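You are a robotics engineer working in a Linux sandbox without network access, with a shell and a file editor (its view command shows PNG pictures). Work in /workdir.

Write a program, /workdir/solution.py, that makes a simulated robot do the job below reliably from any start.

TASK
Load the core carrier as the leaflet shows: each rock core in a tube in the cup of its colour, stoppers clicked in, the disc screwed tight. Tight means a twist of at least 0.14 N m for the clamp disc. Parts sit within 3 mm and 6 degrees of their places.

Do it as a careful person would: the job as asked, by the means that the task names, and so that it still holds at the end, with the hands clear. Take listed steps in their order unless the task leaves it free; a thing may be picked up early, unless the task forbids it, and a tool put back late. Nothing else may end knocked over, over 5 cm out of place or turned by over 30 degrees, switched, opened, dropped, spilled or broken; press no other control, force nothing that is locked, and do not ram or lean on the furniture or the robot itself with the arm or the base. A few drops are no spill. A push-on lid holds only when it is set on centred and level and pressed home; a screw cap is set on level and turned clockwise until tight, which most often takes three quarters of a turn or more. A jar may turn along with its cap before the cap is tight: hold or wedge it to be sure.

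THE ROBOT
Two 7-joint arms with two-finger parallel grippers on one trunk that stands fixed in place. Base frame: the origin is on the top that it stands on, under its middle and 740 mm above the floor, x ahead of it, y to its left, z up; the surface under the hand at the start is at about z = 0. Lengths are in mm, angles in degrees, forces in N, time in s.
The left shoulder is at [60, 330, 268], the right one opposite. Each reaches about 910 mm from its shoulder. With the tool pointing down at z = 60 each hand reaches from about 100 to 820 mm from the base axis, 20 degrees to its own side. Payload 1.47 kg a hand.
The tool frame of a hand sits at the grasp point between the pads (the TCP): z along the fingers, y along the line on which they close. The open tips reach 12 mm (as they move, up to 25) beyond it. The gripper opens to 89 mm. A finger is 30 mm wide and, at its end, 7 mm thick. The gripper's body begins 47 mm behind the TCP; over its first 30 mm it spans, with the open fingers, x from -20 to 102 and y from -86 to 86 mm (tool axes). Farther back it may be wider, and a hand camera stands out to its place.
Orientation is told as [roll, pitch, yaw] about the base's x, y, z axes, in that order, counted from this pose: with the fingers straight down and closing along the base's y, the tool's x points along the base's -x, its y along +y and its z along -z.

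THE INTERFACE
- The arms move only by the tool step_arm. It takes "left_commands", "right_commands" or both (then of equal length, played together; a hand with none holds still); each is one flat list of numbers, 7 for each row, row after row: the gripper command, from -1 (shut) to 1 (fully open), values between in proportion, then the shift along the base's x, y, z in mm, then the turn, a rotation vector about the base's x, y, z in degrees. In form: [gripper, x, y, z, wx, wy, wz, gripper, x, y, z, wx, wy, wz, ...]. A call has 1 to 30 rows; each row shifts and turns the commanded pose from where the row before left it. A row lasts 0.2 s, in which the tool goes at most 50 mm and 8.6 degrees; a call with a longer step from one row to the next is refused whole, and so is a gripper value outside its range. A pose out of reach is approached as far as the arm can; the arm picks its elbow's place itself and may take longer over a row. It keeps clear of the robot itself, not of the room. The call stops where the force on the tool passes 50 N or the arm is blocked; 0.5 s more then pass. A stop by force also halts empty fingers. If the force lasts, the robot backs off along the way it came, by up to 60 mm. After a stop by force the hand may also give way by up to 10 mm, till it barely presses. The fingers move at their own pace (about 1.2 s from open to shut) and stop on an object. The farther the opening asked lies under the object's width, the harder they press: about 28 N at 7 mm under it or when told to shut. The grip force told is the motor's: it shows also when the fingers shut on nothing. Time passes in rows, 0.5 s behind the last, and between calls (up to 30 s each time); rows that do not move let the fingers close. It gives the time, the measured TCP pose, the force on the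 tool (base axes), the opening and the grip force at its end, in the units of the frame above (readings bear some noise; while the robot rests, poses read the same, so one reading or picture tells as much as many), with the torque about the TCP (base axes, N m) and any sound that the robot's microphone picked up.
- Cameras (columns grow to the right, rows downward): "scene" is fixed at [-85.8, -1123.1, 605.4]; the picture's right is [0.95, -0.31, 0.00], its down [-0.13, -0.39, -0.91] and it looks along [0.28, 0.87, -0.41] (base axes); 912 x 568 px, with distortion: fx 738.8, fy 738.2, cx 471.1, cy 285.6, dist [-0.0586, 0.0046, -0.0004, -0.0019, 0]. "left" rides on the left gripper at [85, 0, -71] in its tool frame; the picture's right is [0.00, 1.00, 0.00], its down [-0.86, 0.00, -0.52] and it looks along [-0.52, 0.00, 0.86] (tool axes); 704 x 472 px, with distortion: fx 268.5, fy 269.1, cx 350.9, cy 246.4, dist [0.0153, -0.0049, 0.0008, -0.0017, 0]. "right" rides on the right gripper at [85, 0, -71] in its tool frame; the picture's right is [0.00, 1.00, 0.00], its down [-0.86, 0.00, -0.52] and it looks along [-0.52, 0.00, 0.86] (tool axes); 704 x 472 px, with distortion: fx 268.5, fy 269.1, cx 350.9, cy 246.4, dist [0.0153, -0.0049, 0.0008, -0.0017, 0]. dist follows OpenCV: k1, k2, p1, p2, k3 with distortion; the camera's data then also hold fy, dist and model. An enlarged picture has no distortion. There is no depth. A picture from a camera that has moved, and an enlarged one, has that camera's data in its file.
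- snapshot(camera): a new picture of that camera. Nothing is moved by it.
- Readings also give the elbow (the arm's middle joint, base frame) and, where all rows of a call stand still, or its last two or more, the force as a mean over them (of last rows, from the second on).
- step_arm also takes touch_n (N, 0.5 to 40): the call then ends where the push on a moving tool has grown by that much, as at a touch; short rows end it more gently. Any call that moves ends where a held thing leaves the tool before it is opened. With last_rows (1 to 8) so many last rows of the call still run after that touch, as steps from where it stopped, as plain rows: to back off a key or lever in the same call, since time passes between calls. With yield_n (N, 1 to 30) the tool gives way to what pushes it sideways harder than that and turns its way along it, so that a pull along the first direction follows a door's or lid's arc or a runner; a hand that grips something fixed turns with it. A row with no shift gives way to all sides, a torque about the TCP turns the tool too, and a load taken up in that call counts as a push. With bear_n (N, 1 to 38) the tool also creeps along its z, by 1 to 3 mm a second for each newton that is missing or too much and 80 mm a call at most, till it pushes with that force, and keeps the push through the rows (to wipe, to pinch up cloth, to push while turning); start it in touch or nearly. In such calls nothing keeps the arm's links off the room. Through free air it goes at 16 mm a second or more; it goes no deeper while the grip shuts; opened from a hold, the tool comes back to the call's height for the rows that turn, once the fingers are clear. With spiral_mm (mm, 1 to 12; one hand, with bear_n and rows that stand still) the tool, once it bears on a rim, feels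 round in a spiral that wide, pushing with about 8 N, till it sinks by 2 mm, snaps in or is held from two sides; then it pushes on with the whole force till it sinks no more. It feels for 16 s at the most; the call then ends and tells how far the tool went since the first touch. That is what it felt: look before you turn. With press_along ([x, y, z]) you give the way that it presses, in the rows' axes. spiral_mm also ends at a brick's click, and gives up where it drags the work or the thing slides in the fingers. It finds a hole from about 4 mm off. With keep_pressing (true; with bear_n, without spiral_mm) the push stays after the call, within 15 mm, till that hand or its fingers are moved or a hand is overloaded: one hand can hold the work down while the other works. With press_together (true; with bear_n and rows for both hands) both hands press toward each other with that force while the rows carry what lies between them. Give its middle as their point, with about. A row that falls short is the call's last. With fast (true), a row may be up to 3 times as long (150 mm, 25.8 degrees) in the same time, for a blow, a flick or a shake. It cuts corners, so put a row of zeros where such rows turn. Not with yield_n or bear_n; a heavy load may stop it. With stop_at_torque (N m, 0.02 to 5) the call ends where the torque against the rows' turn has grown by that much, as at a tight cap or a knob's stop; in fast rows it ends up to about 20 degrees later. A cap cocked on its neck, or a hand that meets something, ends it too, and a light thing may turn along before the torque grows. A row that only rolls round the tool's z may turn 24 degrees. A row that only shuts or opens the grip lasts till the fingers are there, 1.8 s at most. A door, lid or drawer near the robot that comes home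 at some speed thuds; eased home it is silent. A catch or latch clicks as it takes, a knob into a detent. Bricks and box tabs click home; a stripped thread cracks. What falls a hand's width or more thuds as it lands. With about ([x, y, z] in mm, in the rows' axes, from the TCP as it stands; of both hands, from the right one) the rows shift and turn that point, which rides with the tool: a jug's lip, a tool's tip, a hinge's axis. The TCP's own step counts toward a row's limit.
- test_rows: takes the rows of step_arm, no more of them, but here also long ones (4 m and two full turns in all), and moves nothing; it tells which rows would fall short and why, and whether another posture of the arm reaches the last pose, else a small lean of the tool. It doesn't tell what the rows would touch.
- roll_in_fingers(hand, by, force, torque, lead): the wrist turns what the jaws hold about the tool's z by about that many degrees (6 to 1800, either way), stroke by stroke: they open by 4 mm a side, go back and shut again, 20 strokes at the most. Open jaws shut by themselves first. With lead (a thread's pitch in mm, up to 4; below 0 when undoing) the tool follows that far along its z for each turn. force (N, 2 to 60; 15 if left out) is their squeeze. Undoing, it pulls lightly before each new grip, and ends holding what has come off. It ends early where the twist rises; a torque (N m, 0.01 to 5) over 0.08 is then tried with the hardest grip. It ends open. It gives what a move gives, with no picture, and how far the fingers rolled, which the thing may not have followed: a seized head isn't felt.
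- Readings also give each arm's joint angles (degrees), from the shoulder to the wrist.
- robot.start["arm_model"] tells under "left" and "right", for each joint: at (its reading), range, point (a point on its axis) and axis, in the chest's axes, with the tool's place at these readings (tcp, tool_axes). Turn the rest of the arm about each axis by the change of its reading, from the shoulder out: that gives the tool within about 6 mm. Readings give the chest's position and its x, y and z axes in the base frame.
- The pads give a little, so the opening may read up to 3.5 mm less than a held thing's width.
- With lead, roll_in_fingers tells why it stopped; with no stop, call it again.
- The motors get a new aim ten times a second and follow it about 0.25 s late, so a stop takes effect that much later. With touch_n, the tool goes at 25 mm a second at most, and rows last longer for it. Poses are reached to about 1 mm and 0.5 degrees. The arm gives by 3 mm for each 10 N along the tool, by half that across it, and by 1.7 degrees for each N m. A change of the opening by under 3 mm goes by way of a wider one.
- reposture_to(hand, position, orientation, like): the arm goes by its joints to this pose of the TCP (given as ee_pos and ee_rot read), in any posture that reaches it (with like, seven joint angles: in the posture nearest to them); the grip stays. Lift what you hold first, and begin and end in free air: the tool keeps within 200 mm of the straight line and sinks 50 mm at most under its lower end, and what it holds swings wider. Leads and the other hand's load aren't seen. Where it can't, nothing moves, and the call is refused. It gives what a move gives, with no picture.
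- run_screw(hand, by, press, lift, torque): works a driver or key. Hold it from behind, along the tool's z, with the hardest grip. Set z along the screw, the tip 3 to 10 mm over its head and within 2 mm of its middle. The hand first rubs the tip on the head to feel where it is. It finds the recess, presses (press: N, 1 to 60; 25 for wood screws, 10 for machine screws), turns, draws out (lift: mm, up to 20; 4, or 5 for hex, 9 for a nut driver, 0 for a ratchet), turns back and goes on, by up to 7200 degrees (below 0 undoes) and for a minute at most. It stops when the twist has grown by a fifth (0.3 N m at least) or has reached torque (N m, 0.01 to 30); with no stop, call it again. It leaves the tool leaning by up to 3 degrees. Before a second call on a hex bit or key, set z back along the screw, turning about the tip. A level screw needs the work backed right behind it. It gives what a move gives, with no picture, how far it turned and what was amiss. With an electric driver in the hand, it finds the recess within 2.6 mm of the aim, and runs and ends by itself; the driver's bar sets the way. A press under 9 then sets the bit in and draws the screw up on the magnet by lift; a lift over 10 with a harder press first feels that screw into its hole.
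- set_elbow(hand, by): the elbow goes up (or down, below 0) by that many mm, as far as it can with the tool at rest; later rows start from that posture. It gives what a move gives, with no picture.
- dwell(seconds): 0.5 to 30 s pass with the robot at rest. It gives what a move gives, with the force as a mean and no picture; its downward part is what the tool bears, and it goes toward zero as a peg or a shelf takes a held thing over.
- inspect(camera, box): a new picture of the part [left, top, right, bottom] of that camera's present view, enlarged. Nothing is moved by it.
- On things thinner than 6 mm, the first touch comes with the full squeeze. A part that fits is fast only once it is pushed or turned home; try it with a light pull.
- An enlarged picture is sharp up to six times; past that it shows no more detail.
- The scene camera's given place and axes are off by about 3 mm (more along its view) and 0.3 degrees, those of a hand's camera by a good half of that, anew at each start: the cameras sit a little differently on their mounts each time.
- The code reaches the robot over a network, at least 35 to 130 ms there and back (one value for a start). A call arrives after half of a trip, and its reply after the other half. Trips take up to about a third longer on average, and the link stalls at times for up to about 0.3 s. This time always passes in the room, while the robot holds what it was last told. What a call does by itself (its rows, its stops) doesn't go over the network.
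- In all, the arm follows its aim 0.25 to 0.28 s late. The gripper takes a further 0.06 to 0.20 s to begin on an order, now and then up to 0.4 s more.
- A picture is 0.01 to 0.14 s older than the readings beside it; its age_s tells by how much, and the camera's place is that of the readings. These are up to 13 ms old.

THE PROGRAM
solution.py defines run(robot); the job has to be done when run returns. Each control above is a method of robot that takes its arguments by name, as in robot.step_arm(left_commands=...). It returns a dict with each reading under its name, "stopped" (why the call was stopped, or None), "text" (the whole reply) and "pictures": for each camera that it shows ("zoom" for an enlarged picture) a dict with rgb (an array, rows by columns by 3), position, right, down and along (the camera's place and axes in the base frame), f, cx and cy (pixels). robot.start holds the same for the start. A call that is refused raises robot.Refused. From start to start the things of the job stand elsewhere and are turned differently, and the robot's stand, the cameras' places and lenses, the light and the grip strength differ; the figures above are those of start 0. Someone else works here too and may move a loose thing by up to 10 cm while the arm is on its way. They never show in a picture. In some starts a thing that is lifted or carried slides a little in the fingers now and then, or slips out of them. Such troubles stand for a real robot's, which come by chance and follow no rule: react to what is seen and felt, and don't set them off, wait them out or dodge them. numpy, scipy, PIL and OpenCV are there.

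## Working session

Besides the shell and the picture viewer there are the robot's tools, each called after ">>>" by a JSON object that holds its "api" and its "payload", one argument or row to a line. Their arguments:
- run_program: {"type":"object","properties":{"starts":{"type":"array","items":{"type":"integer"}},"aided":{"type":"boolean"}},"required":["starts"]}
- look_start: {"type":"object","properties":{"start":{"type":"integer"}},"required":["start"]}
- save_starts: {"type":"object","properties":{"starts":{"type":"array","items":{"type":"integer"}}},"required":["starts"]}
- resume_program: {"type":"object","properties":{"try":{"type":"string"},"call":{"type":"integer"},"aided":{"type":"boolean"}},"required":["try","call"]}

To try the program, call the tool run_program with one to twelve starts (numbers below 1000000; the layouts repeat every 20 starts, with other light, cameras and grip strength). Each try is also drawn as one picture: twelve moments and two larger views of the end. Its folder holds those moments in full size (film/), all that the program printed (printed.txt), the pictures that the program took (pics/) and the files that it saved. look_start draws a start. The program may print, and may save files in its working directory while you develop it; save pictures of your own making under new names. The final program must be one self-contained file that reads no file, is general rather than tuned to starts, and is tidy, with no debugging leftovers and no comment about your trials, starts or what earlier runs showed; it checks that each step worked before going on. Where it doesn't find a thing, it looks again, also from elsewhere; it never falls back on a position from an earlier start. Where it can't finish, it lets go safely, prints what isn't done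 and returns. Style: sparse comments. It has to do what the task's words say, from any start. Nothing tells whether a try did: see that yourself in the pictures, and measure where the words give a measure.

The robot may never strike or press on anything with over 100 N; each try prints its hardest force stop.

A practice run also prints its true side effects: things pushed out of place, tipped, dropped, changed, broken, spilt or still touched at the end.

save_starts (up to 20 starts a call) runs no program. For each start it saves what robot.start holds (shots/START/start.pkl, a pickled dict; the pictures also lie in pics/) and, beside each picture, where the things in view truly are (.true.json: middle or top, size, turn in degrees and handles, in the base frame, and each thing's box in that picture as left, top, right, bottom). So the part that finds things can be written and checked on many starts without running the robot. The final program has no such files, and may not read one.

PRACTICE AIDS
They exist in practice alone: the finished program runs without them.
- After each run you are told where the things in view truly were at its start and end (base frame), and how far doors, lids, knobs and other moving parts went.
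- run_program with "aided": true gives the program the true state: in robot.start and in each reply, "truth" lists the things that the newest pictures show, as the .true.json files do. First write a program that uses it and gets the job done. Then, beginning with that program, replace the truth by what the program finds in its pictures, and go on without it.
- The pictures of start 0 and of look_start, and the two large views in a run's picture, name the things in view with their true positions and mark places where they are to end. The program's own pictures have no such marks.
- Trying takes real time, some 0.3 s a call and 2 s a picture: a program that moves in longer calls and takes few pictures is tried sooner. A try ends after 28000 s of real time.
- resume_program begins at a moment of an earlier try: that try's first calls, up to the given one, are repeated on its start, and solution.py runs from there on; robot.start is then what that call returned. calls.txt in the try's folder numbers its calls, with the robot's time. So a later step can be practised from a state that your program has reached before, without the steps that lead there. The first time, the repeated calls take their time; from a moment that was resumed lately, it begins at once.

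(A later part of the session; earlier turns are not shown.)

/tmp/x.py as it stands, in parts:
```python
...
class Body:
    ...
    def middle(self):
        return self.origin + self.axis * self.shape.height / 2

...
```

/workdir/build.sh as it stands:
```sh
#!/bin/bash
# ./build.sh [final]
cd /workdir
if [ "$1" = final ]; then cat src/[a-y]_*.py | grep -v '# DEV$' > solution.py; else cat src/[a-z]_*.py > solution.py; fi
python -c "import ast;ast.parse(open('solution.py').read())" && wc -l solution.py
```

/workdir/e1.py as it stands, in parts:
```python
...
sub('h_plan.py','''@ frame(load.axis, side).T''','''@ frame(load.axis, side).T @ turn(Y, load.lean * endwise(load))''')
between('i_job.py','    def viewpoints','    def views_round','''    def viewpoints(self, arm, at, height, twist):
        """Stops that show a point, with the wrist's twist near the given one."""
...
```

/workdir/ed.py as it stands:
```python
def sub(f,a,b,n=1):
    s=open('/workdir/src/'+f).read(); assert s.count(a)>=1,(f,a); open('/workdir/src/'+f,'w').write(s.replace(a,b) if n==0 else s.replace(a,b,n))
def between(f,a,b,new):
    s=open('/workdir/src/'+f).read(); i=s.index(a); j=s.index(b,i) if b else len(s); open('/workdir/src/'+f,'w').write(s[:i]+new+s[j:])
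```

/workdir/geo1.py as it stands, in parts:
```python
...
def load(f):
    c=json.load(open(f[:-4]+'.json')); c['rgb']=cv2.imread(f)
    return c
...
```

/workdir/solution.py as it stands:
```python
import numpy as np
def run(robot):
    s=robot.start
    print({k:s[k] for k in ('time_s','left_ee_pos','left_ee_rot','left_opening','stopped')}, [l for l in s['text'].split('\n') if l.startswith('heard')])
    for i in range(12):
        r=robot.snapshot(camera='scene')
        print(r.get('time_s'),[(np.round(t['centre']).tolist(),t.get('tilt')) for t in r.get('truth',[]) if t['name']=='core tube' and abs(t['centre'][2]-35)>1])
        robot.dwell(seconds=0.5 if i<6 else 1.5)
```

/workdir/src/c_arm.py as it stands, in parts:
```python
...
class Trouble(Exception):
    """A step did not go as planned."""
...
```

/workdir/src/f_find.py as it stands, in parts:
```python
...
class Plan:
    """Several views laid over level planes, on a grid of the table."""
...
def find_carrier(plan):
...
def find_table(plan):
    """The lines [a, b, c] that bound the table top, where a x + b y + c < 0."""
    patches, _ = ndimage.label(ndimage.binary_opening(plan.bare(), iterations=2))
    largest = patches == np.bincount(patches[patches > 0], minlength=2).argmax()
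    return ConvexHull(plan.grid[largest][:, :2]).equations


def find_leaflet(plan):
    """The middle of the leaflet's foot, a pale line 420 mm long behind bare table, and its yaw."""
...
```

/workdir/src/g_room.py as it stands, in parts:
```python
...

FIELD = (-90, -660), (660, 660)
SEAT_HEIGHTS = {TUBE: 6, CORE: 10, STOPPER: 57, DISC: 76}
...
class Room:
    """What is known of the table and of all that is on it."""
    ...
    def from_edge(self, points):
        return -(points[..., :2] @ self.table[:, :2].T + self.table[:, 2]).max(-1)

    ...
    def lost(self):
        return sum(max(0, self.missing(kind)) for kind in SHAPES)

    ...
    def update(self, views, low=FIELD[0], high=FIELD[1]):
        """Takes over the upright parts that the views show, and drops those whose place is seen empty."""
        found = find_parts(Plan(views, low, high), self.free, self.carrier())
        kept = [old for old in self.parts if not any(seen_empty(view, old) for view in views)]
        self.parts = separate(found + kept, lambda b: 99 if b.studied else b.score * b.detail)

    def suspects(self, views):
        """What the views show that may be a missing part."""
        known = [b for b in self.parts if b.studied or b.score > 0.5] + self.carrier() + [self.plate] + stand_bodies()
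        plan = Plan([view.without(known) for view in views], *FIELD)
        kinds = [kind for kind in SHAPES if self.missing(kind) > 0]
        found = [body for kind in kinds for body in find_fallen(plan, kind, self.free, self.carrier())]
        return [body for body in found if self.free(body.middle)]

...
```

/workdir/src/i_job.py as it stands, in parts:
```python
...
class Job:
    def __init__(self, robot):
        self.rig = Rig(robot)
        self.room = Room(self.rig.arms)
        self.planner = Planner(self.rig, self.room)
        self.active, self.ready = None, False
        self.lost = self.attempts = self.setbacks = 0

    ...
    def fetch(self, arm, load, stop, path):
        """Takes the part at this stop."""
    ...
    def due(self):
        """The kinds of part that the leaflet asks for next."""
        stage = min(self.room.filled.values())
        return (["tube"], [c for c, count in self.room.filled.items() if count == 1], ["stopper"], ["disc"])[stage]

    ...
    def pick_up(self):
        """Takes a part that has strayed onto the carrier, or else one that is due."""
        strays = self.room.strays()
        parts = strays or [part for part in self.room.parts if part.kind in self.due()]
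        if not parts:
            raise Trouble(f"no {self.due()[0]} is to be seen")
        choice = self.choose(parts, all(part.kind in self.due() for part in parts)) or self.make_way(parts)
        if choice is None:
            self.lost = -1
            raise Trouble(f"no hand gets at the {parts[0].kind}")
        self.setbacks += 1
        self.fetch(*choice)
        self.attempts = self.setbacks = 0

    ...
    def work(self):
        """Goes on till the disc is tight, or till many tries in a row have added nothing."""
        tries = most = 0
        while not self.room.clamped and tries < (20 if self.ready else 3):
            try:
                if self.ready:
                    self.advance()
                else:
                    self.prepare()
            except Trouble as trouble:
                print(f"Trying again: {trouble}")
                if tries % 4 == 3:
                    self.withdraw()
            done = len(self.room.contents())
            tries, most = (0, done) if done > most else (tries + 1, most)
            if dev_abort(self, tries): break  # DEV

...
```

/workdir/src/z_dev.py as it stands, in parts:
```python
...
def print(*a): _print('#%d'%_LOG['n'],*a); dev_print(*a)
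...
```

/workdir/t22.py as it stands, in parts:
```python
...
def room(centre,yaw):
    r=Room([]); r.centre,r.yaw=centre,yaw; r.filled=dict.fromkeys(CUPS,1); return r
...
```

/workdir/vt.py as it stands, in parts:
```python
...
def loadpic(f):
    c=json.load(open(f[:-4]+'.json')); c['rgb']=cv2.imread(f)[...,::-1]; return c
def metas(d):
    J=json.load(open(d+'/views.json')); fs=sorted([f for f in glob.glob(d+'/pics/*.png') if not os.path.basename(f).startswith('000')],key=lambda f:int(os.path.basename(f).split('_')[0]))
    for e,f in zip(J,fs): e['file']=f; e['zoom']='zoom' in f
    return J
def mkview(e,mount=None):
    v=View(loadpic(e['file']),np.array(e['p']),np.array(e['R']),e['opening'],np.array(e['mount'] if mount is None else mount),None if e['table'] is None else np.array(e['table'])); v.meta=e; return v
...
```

```bash
cd /workdir && cp final_4.py solution.py; for f in runs/*/printed.txt; do n=$(grep -c "is to be seen" $f); [ $n -gt 0 ] && echo "$f $n $(tail -1 $f | cut -c1-90)"; done; sed -n '/^class Plan/,/^def /p' src/e_view.py; sed -n '/^class View/,/^class /p' src/e_view.py | head -50
```

```text
runs/010_start60/printed.txt 3 #308 END {'black': 1, 'white': 0, 'green': 1, 'red': 1} False 370.6 cpu 18
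runs/020_start94/printed.txt 3 #773 END {'black': 2, 'white': 2, 'green': 2, 'red': 1} False 877.1 cpu 132
runs/060_start131/printed.txt 19 Not done: tube in the white cup, core in the black cup, core in the white cup, core in the
class View:
    """A picture of a hand's camera; mount is the camera's offset from its given place."""

    def __init__(self, picture, hand_pos, hand_R, opening, mount=np.zeros(3), table=None):
        self.picture, self.hand_pos, self.hand_R, self.opening = picture, hand_pos, hand_R, opening
        self.rgb = np.asarray(picture["rgb"], np.float32)
        self.size = np.array(self.rgb.shape[1::-1])
        self.axes = Rotation.from_matrix([picture[k] for k in ("right", "down", "along")]).as_matrix()
        self.remount(mount)
        self.focal = np.array([picture["f"], picture.get("fy", picture["f"])])
        self.dist = np.asarray(picture.get("dist", np.zeros(5)), float)
        self.fingers = self.finger_mask()
        self.labels, self.light, self.table = self.colours(table)
        self.tensors, self.unknown = {}, np.ones(self.size[::-1], np.float32)

    def remount(self, mount):
        self.eye = np.asarray(self.picture["position"], float) + self.hand_R @ mount

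    def project(self, points):
        q = (points - self.eye) @ self.axes.T
        x, y = (q[..., i] / q[..., 2].clip(1) for i in (0, 1))
        k1, k2, p1, p2, k3 = self.dist
        rr = (x * x + y * y).clip(0, 3.5)
        k = 1 + rr * (k1 + rr * (k2 + rr * k3))
        xy = (x * y).clip(-2, 2)
        uv = np.stack([x * k + 2 * p1 * xy + p2 * (rr + 2 * (x * x).clip(0, 3.5)),
                       y * k + 2 * p2 * xy + p1 * (rr + 2 * (y * y).clip(0, 3.5))], -1)
        return (uv * self.focal + [self.picture["cx"], self.picture["cy"]]).clip(-9000, 9000)

    def scale(self, p):
        """Pixels to a mm at p."""
        return self.focal[0] / max((p - self.eye) @ self.axes[2], 1)

    def finger_mask(self):
        mask = np.zeros(self.size[::-1], np.uint8)
        tip, half = tip_reach(self.opening), self.opening / 2
        boxes = [(17, half - 1, half + 9, tip - 50, tip + 1.5), (12, half, half + 17, tip - 50, tip - 6),
                 (16, half - 5, half + 22, -70, tip - 33), (20, 0, 90, -70, -44)]
        for x, y0, y1, z0, z1 in boxes:
            for s in (-1, 1):
                corners = np.array([(i, s * j, k) for i in (-x, x) for j in (y0, y1) for k in (z0, z1)])
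                uv = self.project(corners @ self.hand_R.T + self.hand_pos)
                cv2.fillConvexPoly(mask, cv2.convexHull(uv.round().astype(np.int32)), 1)
        return mask

    def colours(self, table):
        log = np.log(cv2.GaussianBlur(self.rgb, (0, 0), 0.7) + 4)
        tint = np.dstack([log[..., 0] - log[..., 1], log[..., 2] - log[..., 1], log.mean(2)])
        blue = (tint[..., 1] - tint[..., 0] > 0.33) & (log[..., 2] > 4.2) & (self.fingers == 0)
        if table is None or blue.mean() > 0.15:
```

```bash
cd /workdir && cat > t27.py <<'E'
from vt import *
import sys
out=[]
for d in sys.argv[1:]:
    fs=sorted([f for f in glob.glob(d+'/pics/*.png') if 'zoom' not in f],key=lambda f:int(os.path.basename(f).split('_')[0]))[:70]
    xs,ys=np.meshgrid(np.arange(900,-300,-4.),np.arange(1300,-1300,-4.),indexing='ij'); P=np.stack([xs,ys,0*xs],-1)
    acc=np.zeros((*xs.shape,3)); best=np.full(xs.shape,1e9)
    for f in fs:
        c=loadpic(f); q=(P-c['position'])@np.array([c['right'],c['down'],c['along']]).T
        u=c['f']*q[...,0]/q[...,2]+c['cx']; v=c['f']*q[...,1]/q[...,2]+c['cy']; h,w=c['rgb'].shape[:2]
        ok=(q[...,2]>10)&(u>0)&(u<w-1)&(v>0)&(v<h*(0.55 if 'scene' not in f else 1)-1)
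        dist=np.linalg.norm(q,axis=-1); m=ok&(dist<best); best[m]=dist[m]; acc[m]=c['rgb'][v[m].astype(int),u[m].astype(int)]
    im=acc.astype(np.uint8).copy()
    cv2.rectangle(im,((1300-660)//4,(900-660)//4),((1300+660)//4,(900+90)//4),(255,0,0),1); out.append(im)
cv2.imwrite('pics/z.png',np.vstack(out)[...,::-1])
E
python t27.py runs/060_start131 runs/050_start124 runs/050_start126
```

```text
(no output)
```

View /workdir/pics/z.png

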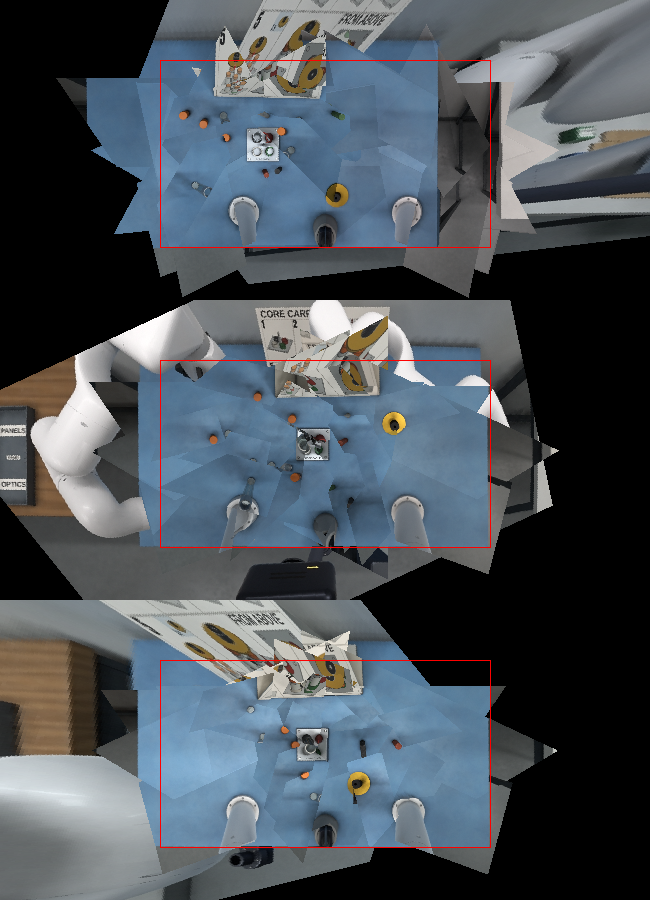

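```bash
cd /workdir && sed -n '/^class Plan:/,/^def [a-z_]*(.*\bplan\b/p' final_4.py | head -60; sed -n '/^def find_parts/,/^def find_astray/p' final_4.py | head -130; sed -n 12,30p vt.py; ls -d runs/*/views.json | wc -l
```

```text
class Plan:
    """Several views laid over level planes, on a grid of the table."""
    STEP = 2.5

    def __init__(self, views, low, high):
        self.views, self.layers = views, {}
        x, y = (np.arange(a, b, self.STEP) for a, b in zip(low, high))
        self.grid = np.dstack([*np.meshgrid(x, y, indexing="ij"), np.zeros((len(x), len(y)))])

    def layer(self, z):
        if z not in self.layers:
            self.layers[z] = np.stack([view.labels_at(self.grid + z * Z) for view in self.views])
        return self.layers[z]

    def spread(self, image, inner, outer):
        a = np.arange(-int(outer / self.STEP), int(outer / self.STEP) + 1) * self.STEP
        r = np.hypot(*np.meshgrid(a, a))
        kernel = ((r >= inner) & (r <= outer)).astype(np.float32)
        return cv2.filter2D(image.astype(np.float32), -1, kernel / kernel.sum(), borderType=cv2.BORDER_CONSTANT)

    def share(self, label, z, inner, outer):
        """The share of a ring at height z that has this label, over all views that see it."""
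        layer = self.layer(z)
        seen = self.spread((layer > 0).sum(0), inner, outer)
        return self.spread((layer == label).sum(0), inner, outer) / seen.clip(0.6)

    def bare(self):
        """Where the table top itself was seen."""
        return (self.layer(0) == LABELS.index("table")).sum(0) > 0.3 * (self.layer(0) > 0).sum(0)

    def peaks(self, image, least, apart):
        tops = (image == ndimage.maximum_filter(image, int(apart / self.STEP))) & (image > least)
        found = []
        for i, j in sorted(np.argwhere(tops), key=lambda ij: -image[tuple(ij)]):
            if all(gap(self.grid[i, j], p) > apart / 2 for p in found):
                found.append(self.grid[i, j])
        return found


def find_carrier(plan):
def find_parts(plan, allowed, blockers):
    """All parts that stand upright at allowed places."""
    bare, found = plan.bare(), []
    for kind, shape in SHAPES.items():
        label = label_of(kind)
        if shape is TUBE:
            colour = (plan.share(label, 4, 0, 11) + plan.share(label, 56, 10.5, 14.5)) / 2 + 0.1
        elif shape is DISC:
            colour = plan.share(label, 4, 26, 44)
        else:
            heights = (4, 18, 43) if shape is CORE else (12, 18)
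            colour = np.mean([plan.share(label, z, 0, shape.radius) for z in heights], axis=0)
        colour *= plan.spread(bare, shape.radius + 5, shape.radius + 12) > 0.2
        for p in [p for p in plan.peaks(colour, 0.35, 25) if allowed(p)][:25]:
            found.append(confirm(plan.views, resting(kind, p), 7, blockers))
    return separate(filter(credible, found), lambda b: b.score)


def identify(views, kind, p, blockers, reach=6):
    """A part near p, in those of its resting poses which the views may show; the best first."""
    shape, found = SHAPES[kind], []
    for elevation in RESTS[shape]:
        azimuths = [0] if abs(elevation) == 90 else range(0, 180 if shape is CORE else 360, 10)
        tried = [confirm(views, resting(kind, p, elevation, a), reach, blockers) for a in azimuths]
        best = max(tried, key=lambda b: b.score)
        found += [best] + sorted((b for b in tried if b.axis @ best.axis < 0.5), key=lambda b: b.score)[-1:]
    lying = [b for b in found if abs(b.axis[2]) < 0.99]
    turned = [confirm(views, b.turned(turn(Z, a)), 2, blockers) for b in lying for a in (-3, 3)]
    return distinct(found + turned)


def distinct(bodies):
    """The best of each group of bodies in much the same pose; the best first."""
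    kept = []
    for body in sorted(bodies, key=lambda b: -b.score):
        if all(body.axis @ b.axis < 0.95 or np.linalg.norm(body.middle - b.middle) > 8 for b in kept):
            kept.append(body)
    return kept


def lookalikes(kind):
    return [other for other in SHAPES if label_of(other) == label_of(kind)]


def recognise(views, body, blockers, reach):
    """The part on the table that near views show best at about this body's place."""
    guesses = [b for kind in lookalikes(body.kind) for b in identify(views, kind, body.middle, blockers, reach)[:4]]
    found = [locate(views, b, 0, blockers) for b in guesses if b.score > 0.15]
    return max(found, key=lambda b: b.score, default=replace(body, score=0.0))


def scrutinise(views, body, known):
    """The same for views from several sides, which also tell a part that leans or lies on others."""
    blind = [view.without_edges(known) for view in views]
    flat = weighed(blind, recognise(blind, body, known, 12), known)
    if len(views) < 2:
        return flat
    best = max((weighed(blind, locate(blind, b, 0, known, True), known) for b in (flat, body)), key=lambda b: b.score)
    if best.score < 0.45:
        best = max(best, find_astray(views, body, 24, [body.middle[2]], known), key=lambda b: b.score)
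        flat = max(flat, weighed(blind, recognise(blind, best, known, 8), known), key=lambda b: b.score)
    alike = best.axis @ flat.axis > 0.996 and np.linalg.norm(best.middle - flat.middle) < 4.5
    return flat if flat.score > 0 and (alike or flat.score > best.score - 0.03) else best


def weighed(views, body, known):
    """The body with its score cut if its colour is wrong, and to nothing if it could not rest so."""
    shares = [label_share(view, body, label_of(body.kind), known) for view in views]
    colour = max([share for share in shares if share is not None and body.shape is not TUBE], default=1)
    return replace(body, score=body.score * min(1, 0.4 + colour) * can_rest(body, known))


def convincing(body):
    return body.score > (0.28 if body.studied else 0.36)


def find_astray(views, part, reach, heights, known):
def mkview(e,mount=None):
    v=View(loadpic(e['file']),np.array(e['p']),np.array(e['R']),e['opening'],np.array(e['mount'] if mount is None else mount),None if e['table'] is None else np.array(e['table'])); v.meta=e; return v
def view_at(d,n): return mkview(min(metas(d),key=lambda e:abs(e['n']-n)))
PAL=np.array([[40,0,40],[200,140,90],[220,220,220],[0,0,0],[0,180,0],[0,0,220],[0,140,255],[0,230,230],[255,0,255]],np.uint8)
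def bgr(v): return np.ascontiguousarray(v.rgb[...,::-1].astype(np.uint8))
def draw(view,bodies,im=None,col=(255,0,255),z=1,blockers=()):
    if im is None: im=cv2.resize(bgr(view),None,fx=z,fy=z,interpolation=cv2.INTER_CUBIC)
    for u,v in (view.project(Outline(view,bodies,blockers).points)+.5)*z-.5: cv2.circle(im,(int(round(u)),int(round(v))),0,col,1 if z==1 else 2)
    return im
def sheet(ims,n,name='/workdir/pics/z.png',w=None):
    if w: ims=[cv2.resize(i,(w,int(w*i.shape[0]/i.shape[1])),interpolation=cv2.INTER_AREA) for i in ims]
    h=max(i.shape[0] for i in ims);w=max(i.shape[1] for i in ims); o=np.zeros((h*-(-len(ims)//n),w*n,3),np.uint8)
    for k,i in enumerate(ims): o[k//n*h:k//n*h+i.shape[0],k%n*w:k%n*w+i.shape[1]]=i
    cv2.imwrite(name,o)
def room_at(d,n):
    """Room as the trace had it at call n (carrier, filled, parts from the truth-free log)."""
    import re
    J=metas(d); r=Room([]); V=[mkview(e) for e in J[:8]]
    r.table=find_table(Plan(V,(-90,-660),(660,660)))
77
```

```bash
cd /workdir && nproc && cat > t28.py <<'E'
import os; os.environ['OMP_NUM_THREADS']=os.environ['OPENBLAS_NUM_THREADS']='1'
from vt import *
from multiprocessing import Pool
cv2.setNumThreads(1)
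def one(d):
    try:
        J=metas(d)[:8]
        if len(J)<8 or J[0]['n']>30 or any(e['zoom'] for e in J): return None
        V=[mkview(e) for e in J]; out=[]
        for F in (((-90,-660),(660,660)),((-90,-960),(660,960))):
            t=time.time(); r=Room([]); plan=Plan(V,*F); r.centre,r.yaw=find_carrier(plan); r.table,r.leaflet=find_table(plan),find_leaflet(plan); r.update(V,*F)
            ys=np.arange(-1000,1000,5.); on=ys[r.from_edge(np.c_[np.full(len(ys),300),ys])>0]
            out.append((r.centre[:2].round(),len(r.parts),r.lost(),on[0],on[-1],r.leaflet[0][:2].round() if r.leaflet else None,round(time.time()-t,1)))
        return d,out
    except Exception as e: return d,repr(e)
ds={}
for f in sorted(glob.glob('runs/*/views.json')):
    d=os.path.dirname(f)
    if os.path.basename(d)>='011' and json.load(open(f))[0]['n']<30: ds[d.split('start')[1]]=d
with Pool(os.cpu_count()) as p:
    for r in p.imap(one,ds.values()):
        if r: print(r[0][5:],*([' '.join(str(x) for x in o)+' |' for o in r[1]] if not isinstance(r[1],str) else [r[1]]),flush=True)
E
timeout 400 python t28.py
```

```text
2
038_start60 [322. -52.] 13 0 -655.0 645.0 [518. -52.] 2.6 | [322. -52.] 13 0 -750.0 645.0 [518. -52.] 3.0 |
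011_start71 [325. 248.] 13 0 -450.0 655.0 [512. 235.] 2.3 | [325. 248.] 13 0 -450.0 935.0 [512. 235.] 2.6 |
043_start78 [275.  -2.] 13 0 -655.0 655.0 [440.  40.] 2.5 | [275.  -2.] 13 0 -695.0 695.0 [440.  40.] 2.8 |
044_start61 [325. -50.] 13 0 -655.0 645.0 [510. -18.] 2.5 | [325. -50.] 13 0 -750.0 645.0 [510. -18.] 2.7 |
012_start62 [328. -50.] 13 0 -655.0 645.0 [525. -50.] 2.3 | [328. -50.] 13 0 -750.0 645.0 [525. -50.] 2.6 |
044_start63 [278. -52.] 13 0 -655.0 655.0 [472. -50.] 2.4 | [278. -52.] 13 0 -750.0 655.0 [472. -50.] 2.8 |
044_start64 [325.  48.] 13 0 -650.0 655.0 [518. -12.] 2.2 | [325.  48.] 13 0 -650.0 745.0 [518. -12.] 2.6 |
043_start79 [ 225. -150.] 13 0 -655.0 545.0 [ 415. -175.] 2.4 | [ 225. -150.] 13 0 -850.0 545.0 [ 415. -175.] 2.7 |
014_start65 [325. -50.] 13 0 -655.0 645.0 [522. -50.] 2.2 | [325. -50.] 13 0 -750.0 645.0 [522. -50.] 2.6 |
044_start66 [325.  50.] 13 0 -645.0 655.0 [518.  60.] 2.2 | [325.  50.] 13 0 -645.0 745.0 [518.  60.] 2.6 |
043_start67 [275.  -2.] 13 0 -655.0 655.0 [445. -35.] 2.1 | [275.  -2.] 13 0 -700.0 700.0 [445. -35.] 2.6 |
044_start68 [ 322. -150.] 13 0 -655.0 550.0 [ 515. -122.] 2.0 | [ 322. -150.] 13 0 -850.0 550.0 [ 515. -122.] 2.3 |
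013_start69 [325.   0.] 13 0 -655.0 655.0 [520.  60.] 2.0 | [325.   0.] 13 0 -705.0 690.0 [520.  60.] 2.5 |
043_start70 [275.  48.] 13 0 -645.0 655.0 [475.  58.] 2.2 | [275.  48.] 13 0 -645.0 740.0 [475.  58.] 2.5 |
019_start85 [322. -50.] 13 0 -655.0 650.0 [520. -50.] 2.1 | [322. -50.] 13 0 -755.0 650.0 [520. -50.] 2.5 |
019_start87 [275.   0.] 13 0 -655.0 655.0 [448. -32.] 2.1 | [275.   0.] 13 0 -695.0 700.0 [448. -32.] 2.5 |
019_start88 [ 325. -150.] 13 0 -655.0 545.0 [ 518. -125.] 1.9 | [ 325. -150.] 13 0 -855.0 545.0 [ 518. -125.] 2.8 |
019_start89 [325.   0.] 13 0 -655.0 655.0 [520.  62.] 2.0 | [325.   0.] 13 0 -700.0 705.0 [520.  62.] 5.7 |
019_start90 [278.  48.] 13 0 -650.0 655.0 [478.  55.] 5.6 | [278.  48.] 13 0 -650.0 745.0 [478.  55.] 3.7 |
019_start92 [325.  48.] 13 0 -645.0 655.0 [512.  28.] 2.7 | [325.  48.] 13 0 -645.0 740.0 [512.  28.] 3.8 |
020_start81 [325. -52.] 13 0 -655.0 645.0 [508. -18.] 3.1 | [325. -52.] 13 0 -750.0 645.0 [508. -18.] 3.1 |
020_start82 [322. -50.] 13 0 -655.0 650.0 [520. -50.] 2.8 | [322. -50.] 13 0 -745.0 650.0 [520. -50.] 3.4 |
020_start93 [272. -98.] 13 0 -655.0 600.0 [472. -70.] 3.1 | [272. -98.] 13 0 -800.0 600.0 [472. -70.] 5.2 |
023_start94 [325. -50.] 13 0 -655.0 650.0 [520. -32.] 3.2 | [325. -50.] 13 0 -745.0 650.0 [520. -32.] 3.9 |
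020_start95 [325. -50.] 13 0 -655.0 655.0 [520. -52.] 2.8 | [325. -50.] 13 0 -750.0 655.0 [520. -52.] 3.4 |
020_start96 [ 325. -150.] 13 0 -655.0 550.0 [ 525. -145.] 2.6 | [ 325. -150.] 13 0 -840.0 550.0 [ 525. -145.] 3.0 |
020_start97 [325.  50.] 13 0 -645.0 655.0 [520.  35.] 4.2 | [325.  50.] 13 0 -645.0 740.0 [520.  35.] 3.4 |
037_start106 [322.  50.] 13 0 -645.0 655.0 [515.  60.] 3.6 | [322.  50.] 13 0 -645.0 750.0 [515.  60.] 3.2 |
037_start107 [278.  -5.] 13 0 -655.0 655.0 [448. -35.] 2.7 | [278.  -5.] 13 0 -700.0 695.0 [448. -35.] 3.7 |
043_start72 [325.  50.] 13 0 -650.0 655.0 [515.  28.] 3.0 | [325.  50.] 13 0 -650.0 750.0 [515.  28.] 3.5 |
043_start73 [ 275. -100.] 13 0 -655.0 595.0 [472. -70.] 3.2 | [ 275. -100.] 13 0 -800.0 595.0 [472. -70.] 3.8 |
044_start76 [ 325. -148.] 13 0 -655.0 545.0 [ 525. -148.] 2.6 | [ 325. -148.] 13 0 -850.0 545.0 [ 525. -148.] 3.1 |
055_start211 [322. 248.] 13 0 -445.0 655.0 [510. 232.] 3.1 | [322. 248.] 13 0 -445.0 930.0 [510. 232.] 2.8 |
055_start212 [322.  50.] 13 0 -650.0 655.0 [512.  30.] 3.0 | [322.  50.] 13 0 -650.0 750.0 [512.  30.] 3.5 |
055_start213 [275. -98.] 13 0 -655.0 595.0 [472. -68.] 4.0 | [275. -98.] 13 0 -800.0 595.0 [472. -68.] 3.5 |
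055_start215 [325. -50.] 13 0 -655.0 645.0 [520. -52.] 4.0 | [325. -50.] 13 0 -755.0 645.0 [520. -52.] 4.1 |
055_start217 [325.  48.] 13 0 -650.0 655.0 [520.  38.] 3.0 | [325.  48.] 13 0 -650.0 740.0 [520.  38.] 3.4 |
055_start219 [ 225. -150.] 13 0 -655.0 545.0 [ 418. -178.] 3.0 | [ 225. -150.] 13 0 -855.0 545.0 [ 418. -178.] 3.3 |
```

```bash
cd /workdir && for f in runs/*/printed.txt; do n=$(grep -c "no hand gets" $f); [ $n -gt 0 ] && echo "$f $n $(tail -1 $f | cut -c1-80)"; done; python - <<'E'
from ed import *
sub('g_room.py','FIELD = (-90, -660), (660, 660)','FIELD = (-90, -960), (660, 960)')
sub('i_job.py','self.lost = self.attempts = self.setbacks = 0','self.lost = self.attempts = self.setbacks = self.searches = 0')
sub('i_job.py','''        if not parts:
            raise Trouble(f"no {self.due()[0]} is to be seen")
''','''        self.searches = 0 if parts else self.searches + 1
        if not parts:
            raise Trouble(f"no {self.due()[0]} is to be seen")
''')
sub('i_job.py','''        """Goes on till the disc is tight, or till many tries in a row have added nothing."""''','''        """Goes on till the disc is tight, a part stays lost, or many tries in a row have added nothing."""''')
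sub('i_job.py','while not self.room.clamped and tries < (20 if self.ready else 3):','while not self.room.clamped and self.searches < 3 and tries < (20 if self.ready else 3):')
E
grep -n "FIELD" src/*.py; sed -n '/^def find_fallen/,$p' src/f_find.py | head -40
```

```text
runs/018_start66/printed.txt 19 #1543 END {'black': 3, 'white': 3, 'green': 3, 'red': 3} False 1864.7 cpu 178
runs/034_start106/printed.txt 19 Not done: tube in the black cup, core in the black cup, core in the white cup, c
runs/044_start61/printed.txt 3 #1106 END {'black': 2, 'white': 3, 'green': 3, 'red': 3} False 1292.6 cpu 139
runs/044_start63/printed.txt 3 #828 END {'black': 2, 'white': 2, 'green': 2, 'red': 1} False 966.8 cpu 114
runs/045_start61/printed.txt 4 #1645 END {'black': 2, 'white': 3, 'green': 3, 'red': 3} False 1945.6 cpu 86
runs/047_start63/printed.txt 1 #807 END {'black': 2, 'white': 2, 'green': 2, 'red': 1} False 993.1 cpu 17
runs/048_start63/printed.txt 5 #1317 END {'black': 2, 'white': 2, 'green': 2, 'red': 1} False 1448.2 cpu 84
runs/055_start212/printed.txt 5 #2732 END {'black': 3, 'white': 3, 'green': 3, 'red': 3} False 3136.0 cpu 314
runs/055_start217/printed.txt 5 #1269 END {'black': 3, 'white': 3, 'green': 3, 'red': 3} False 1472.7 cpu 137
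src/g_room.py:5:FIELD = (-90, -960), (660, 960)
src/g_room.py:102:    def update(self, views, low=FIELD[0], high=FIELD[1]):
src/g_room.py:111:        plan = Plan([view.without(known) for view in views], *FIELD)
src/i_job.py:125:            plan = Plan([view for _, view in views], *FIELD)
def find_fallen(plan, kind, allowed, blockers):
    """What may be a part of this kind in any resting pose, at the patches of its colour in the plan."""
    shape = SHAPES[kind]
    patches = (plan.share(label_of(kind), 4 if shape is DISC else shape.radius, 0, 3) > 0.6) & allowed(plan.grid)
    spots = plan.peaks(plan.spread(patches, 0, 1.3 * shape.radius) + plan.spread(patches, 0, 30), 0.3, 40)
    found = [identify(plan.views, kind, p, blockers, 5 + shape.height // 4)[0] for p in spots[:8]]
    dev_print("fallen", kind, [(b.middle.round().tolist(), round(b.tilt), round(b.score, 2)) for b in found])  # DEV
    return [body for body in separate(found, lambda b: b.score) if body.score > 0.2][:4]


def separate(bodies, merit):
    """Of bodies that overlap, the best."""
    kept = []
    for body in sorted(bodies, key=merit, reverse=True):
        if all(gap(body.middle, b.middle) > 0.85 * (body.shape.radius + b.shape.radius) for b in kept):
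            kept.append(body)
    return kept
```

```bash
cd /workdir && python - <<'E'
from ed import *
sub('i_job.py','self.setbacks = self.searches = 0','self.setbacks = self.idle = 0')
sub('i_job.py','''        self.searches = 0 if parts else self.searches + 1
''','''        self.idle += 1
''')
sub('i_job.py','''        self.setbacks += 1
        self.fetch(*choice)''','''        self.idle, self.setbacks = 0, self.setbacks + 1
        self.fetch(*choice)''')
sub('i_job.py','a part stays lost, or many','no part is to be had, or many')
sub('i_job.py','self.searches < 3','self.idle < 4')
E
cat > t29.py <<'E'
import os; os.environ['OMP_NUM_THREADS']=os.environ['OPENBLAS_NUM_THREADS']='1'
from vt import *
from multiprocessing import Pool
cv2.setNumThreads(1)
def one(d):
    J=metas(d)[:8]; V=[mkview(e) for e in J]; t=time.time()
    r=Room([]); plan=Plan(V,*FIELD); r.centre,r.yaw=find_carrier(plan); r.table,r.leaflet=find_table(plan),find_leaflet(plan); r.update(V)
    r.missing=lambda k:1
    S=r.suspects(V)
    return d[5:],len(S),[(b.kind,b.middle[:2].round().tolist(),round(b.score,2)) for b in S if abs(b.middle[1])>640],round(time.time()-t)
ds={}
for f in sorted(glob.glob('runs/*/views.json')):
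    d=os.path.dirname(f)
    if os.path.basename(d)>='011' and json.load(open(f))[0]['n']<30: ds[int(d.split('start')[1])%20]=d
with Pool(2) as p:
    for r in p.imap(one,ds.values()): print(*r,flush=True)
E
timeout 400 python t29.py
```

```text
038_start60 3 [] 9
055_start211 4 [] 8
043_start78 3 [] 9
044_start61 3 [] 9
020_start82 2 [] 8
044_start63 2 [] 11
044_start64 3 [] 15
055_start219 3 [] 13
019_start85 3 [] 14
044_start66 4 [] 12
043_start67 2 [] 15
044_start68 6 [] 14
019_start89 3 [] 13
043_start70 4 [] 12
055_start212 6 [] 16
055_start213 3 [] 11
023_start94 4 [] 13
055_start215 2 [] 10
044_start76 4 [] 12
055_start217 4 [] 12
```

```bash
cd /workdir && ./build.sh final && diff final_4.py solution.py; awk 'length>120' solution.py | wc -l; cp solution.py final_5.py; md5sum final_5.py
```

```text
2017 solution.py
1011c1011
< FIELD = (-90, -660), (660, 660)
---
> FIELD = (-90, -960), (660, 960)
1443c1443
<         self.lost = self.attempts = self.setbacks = 0
---
>         self.lost = self.attempts = self.setbacks = self.idle = 0
1936a1937
>         self.idle += 1
1943c1944
<         self.setbacks += 1
---
>         self.idle, self.setbacks = 0, self.setbacks + 1
1970c1971
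<         """Goes on till the disc is tight, or till many tries in a row have added nothing."""
---
>         """Goes on till the disc is tight, no part is to be had, or many tries in a row have added nothing."""
1972c1973
<         while not self.room.clamped and tries < (20 if self.ready else 3):
---
>         while not self.room.clamped and self.idle < 4 and tries < (20 if self.ready else 3):
0
700cead40e41dc1f2d58ac9f5e3c5385  final_5.py
```

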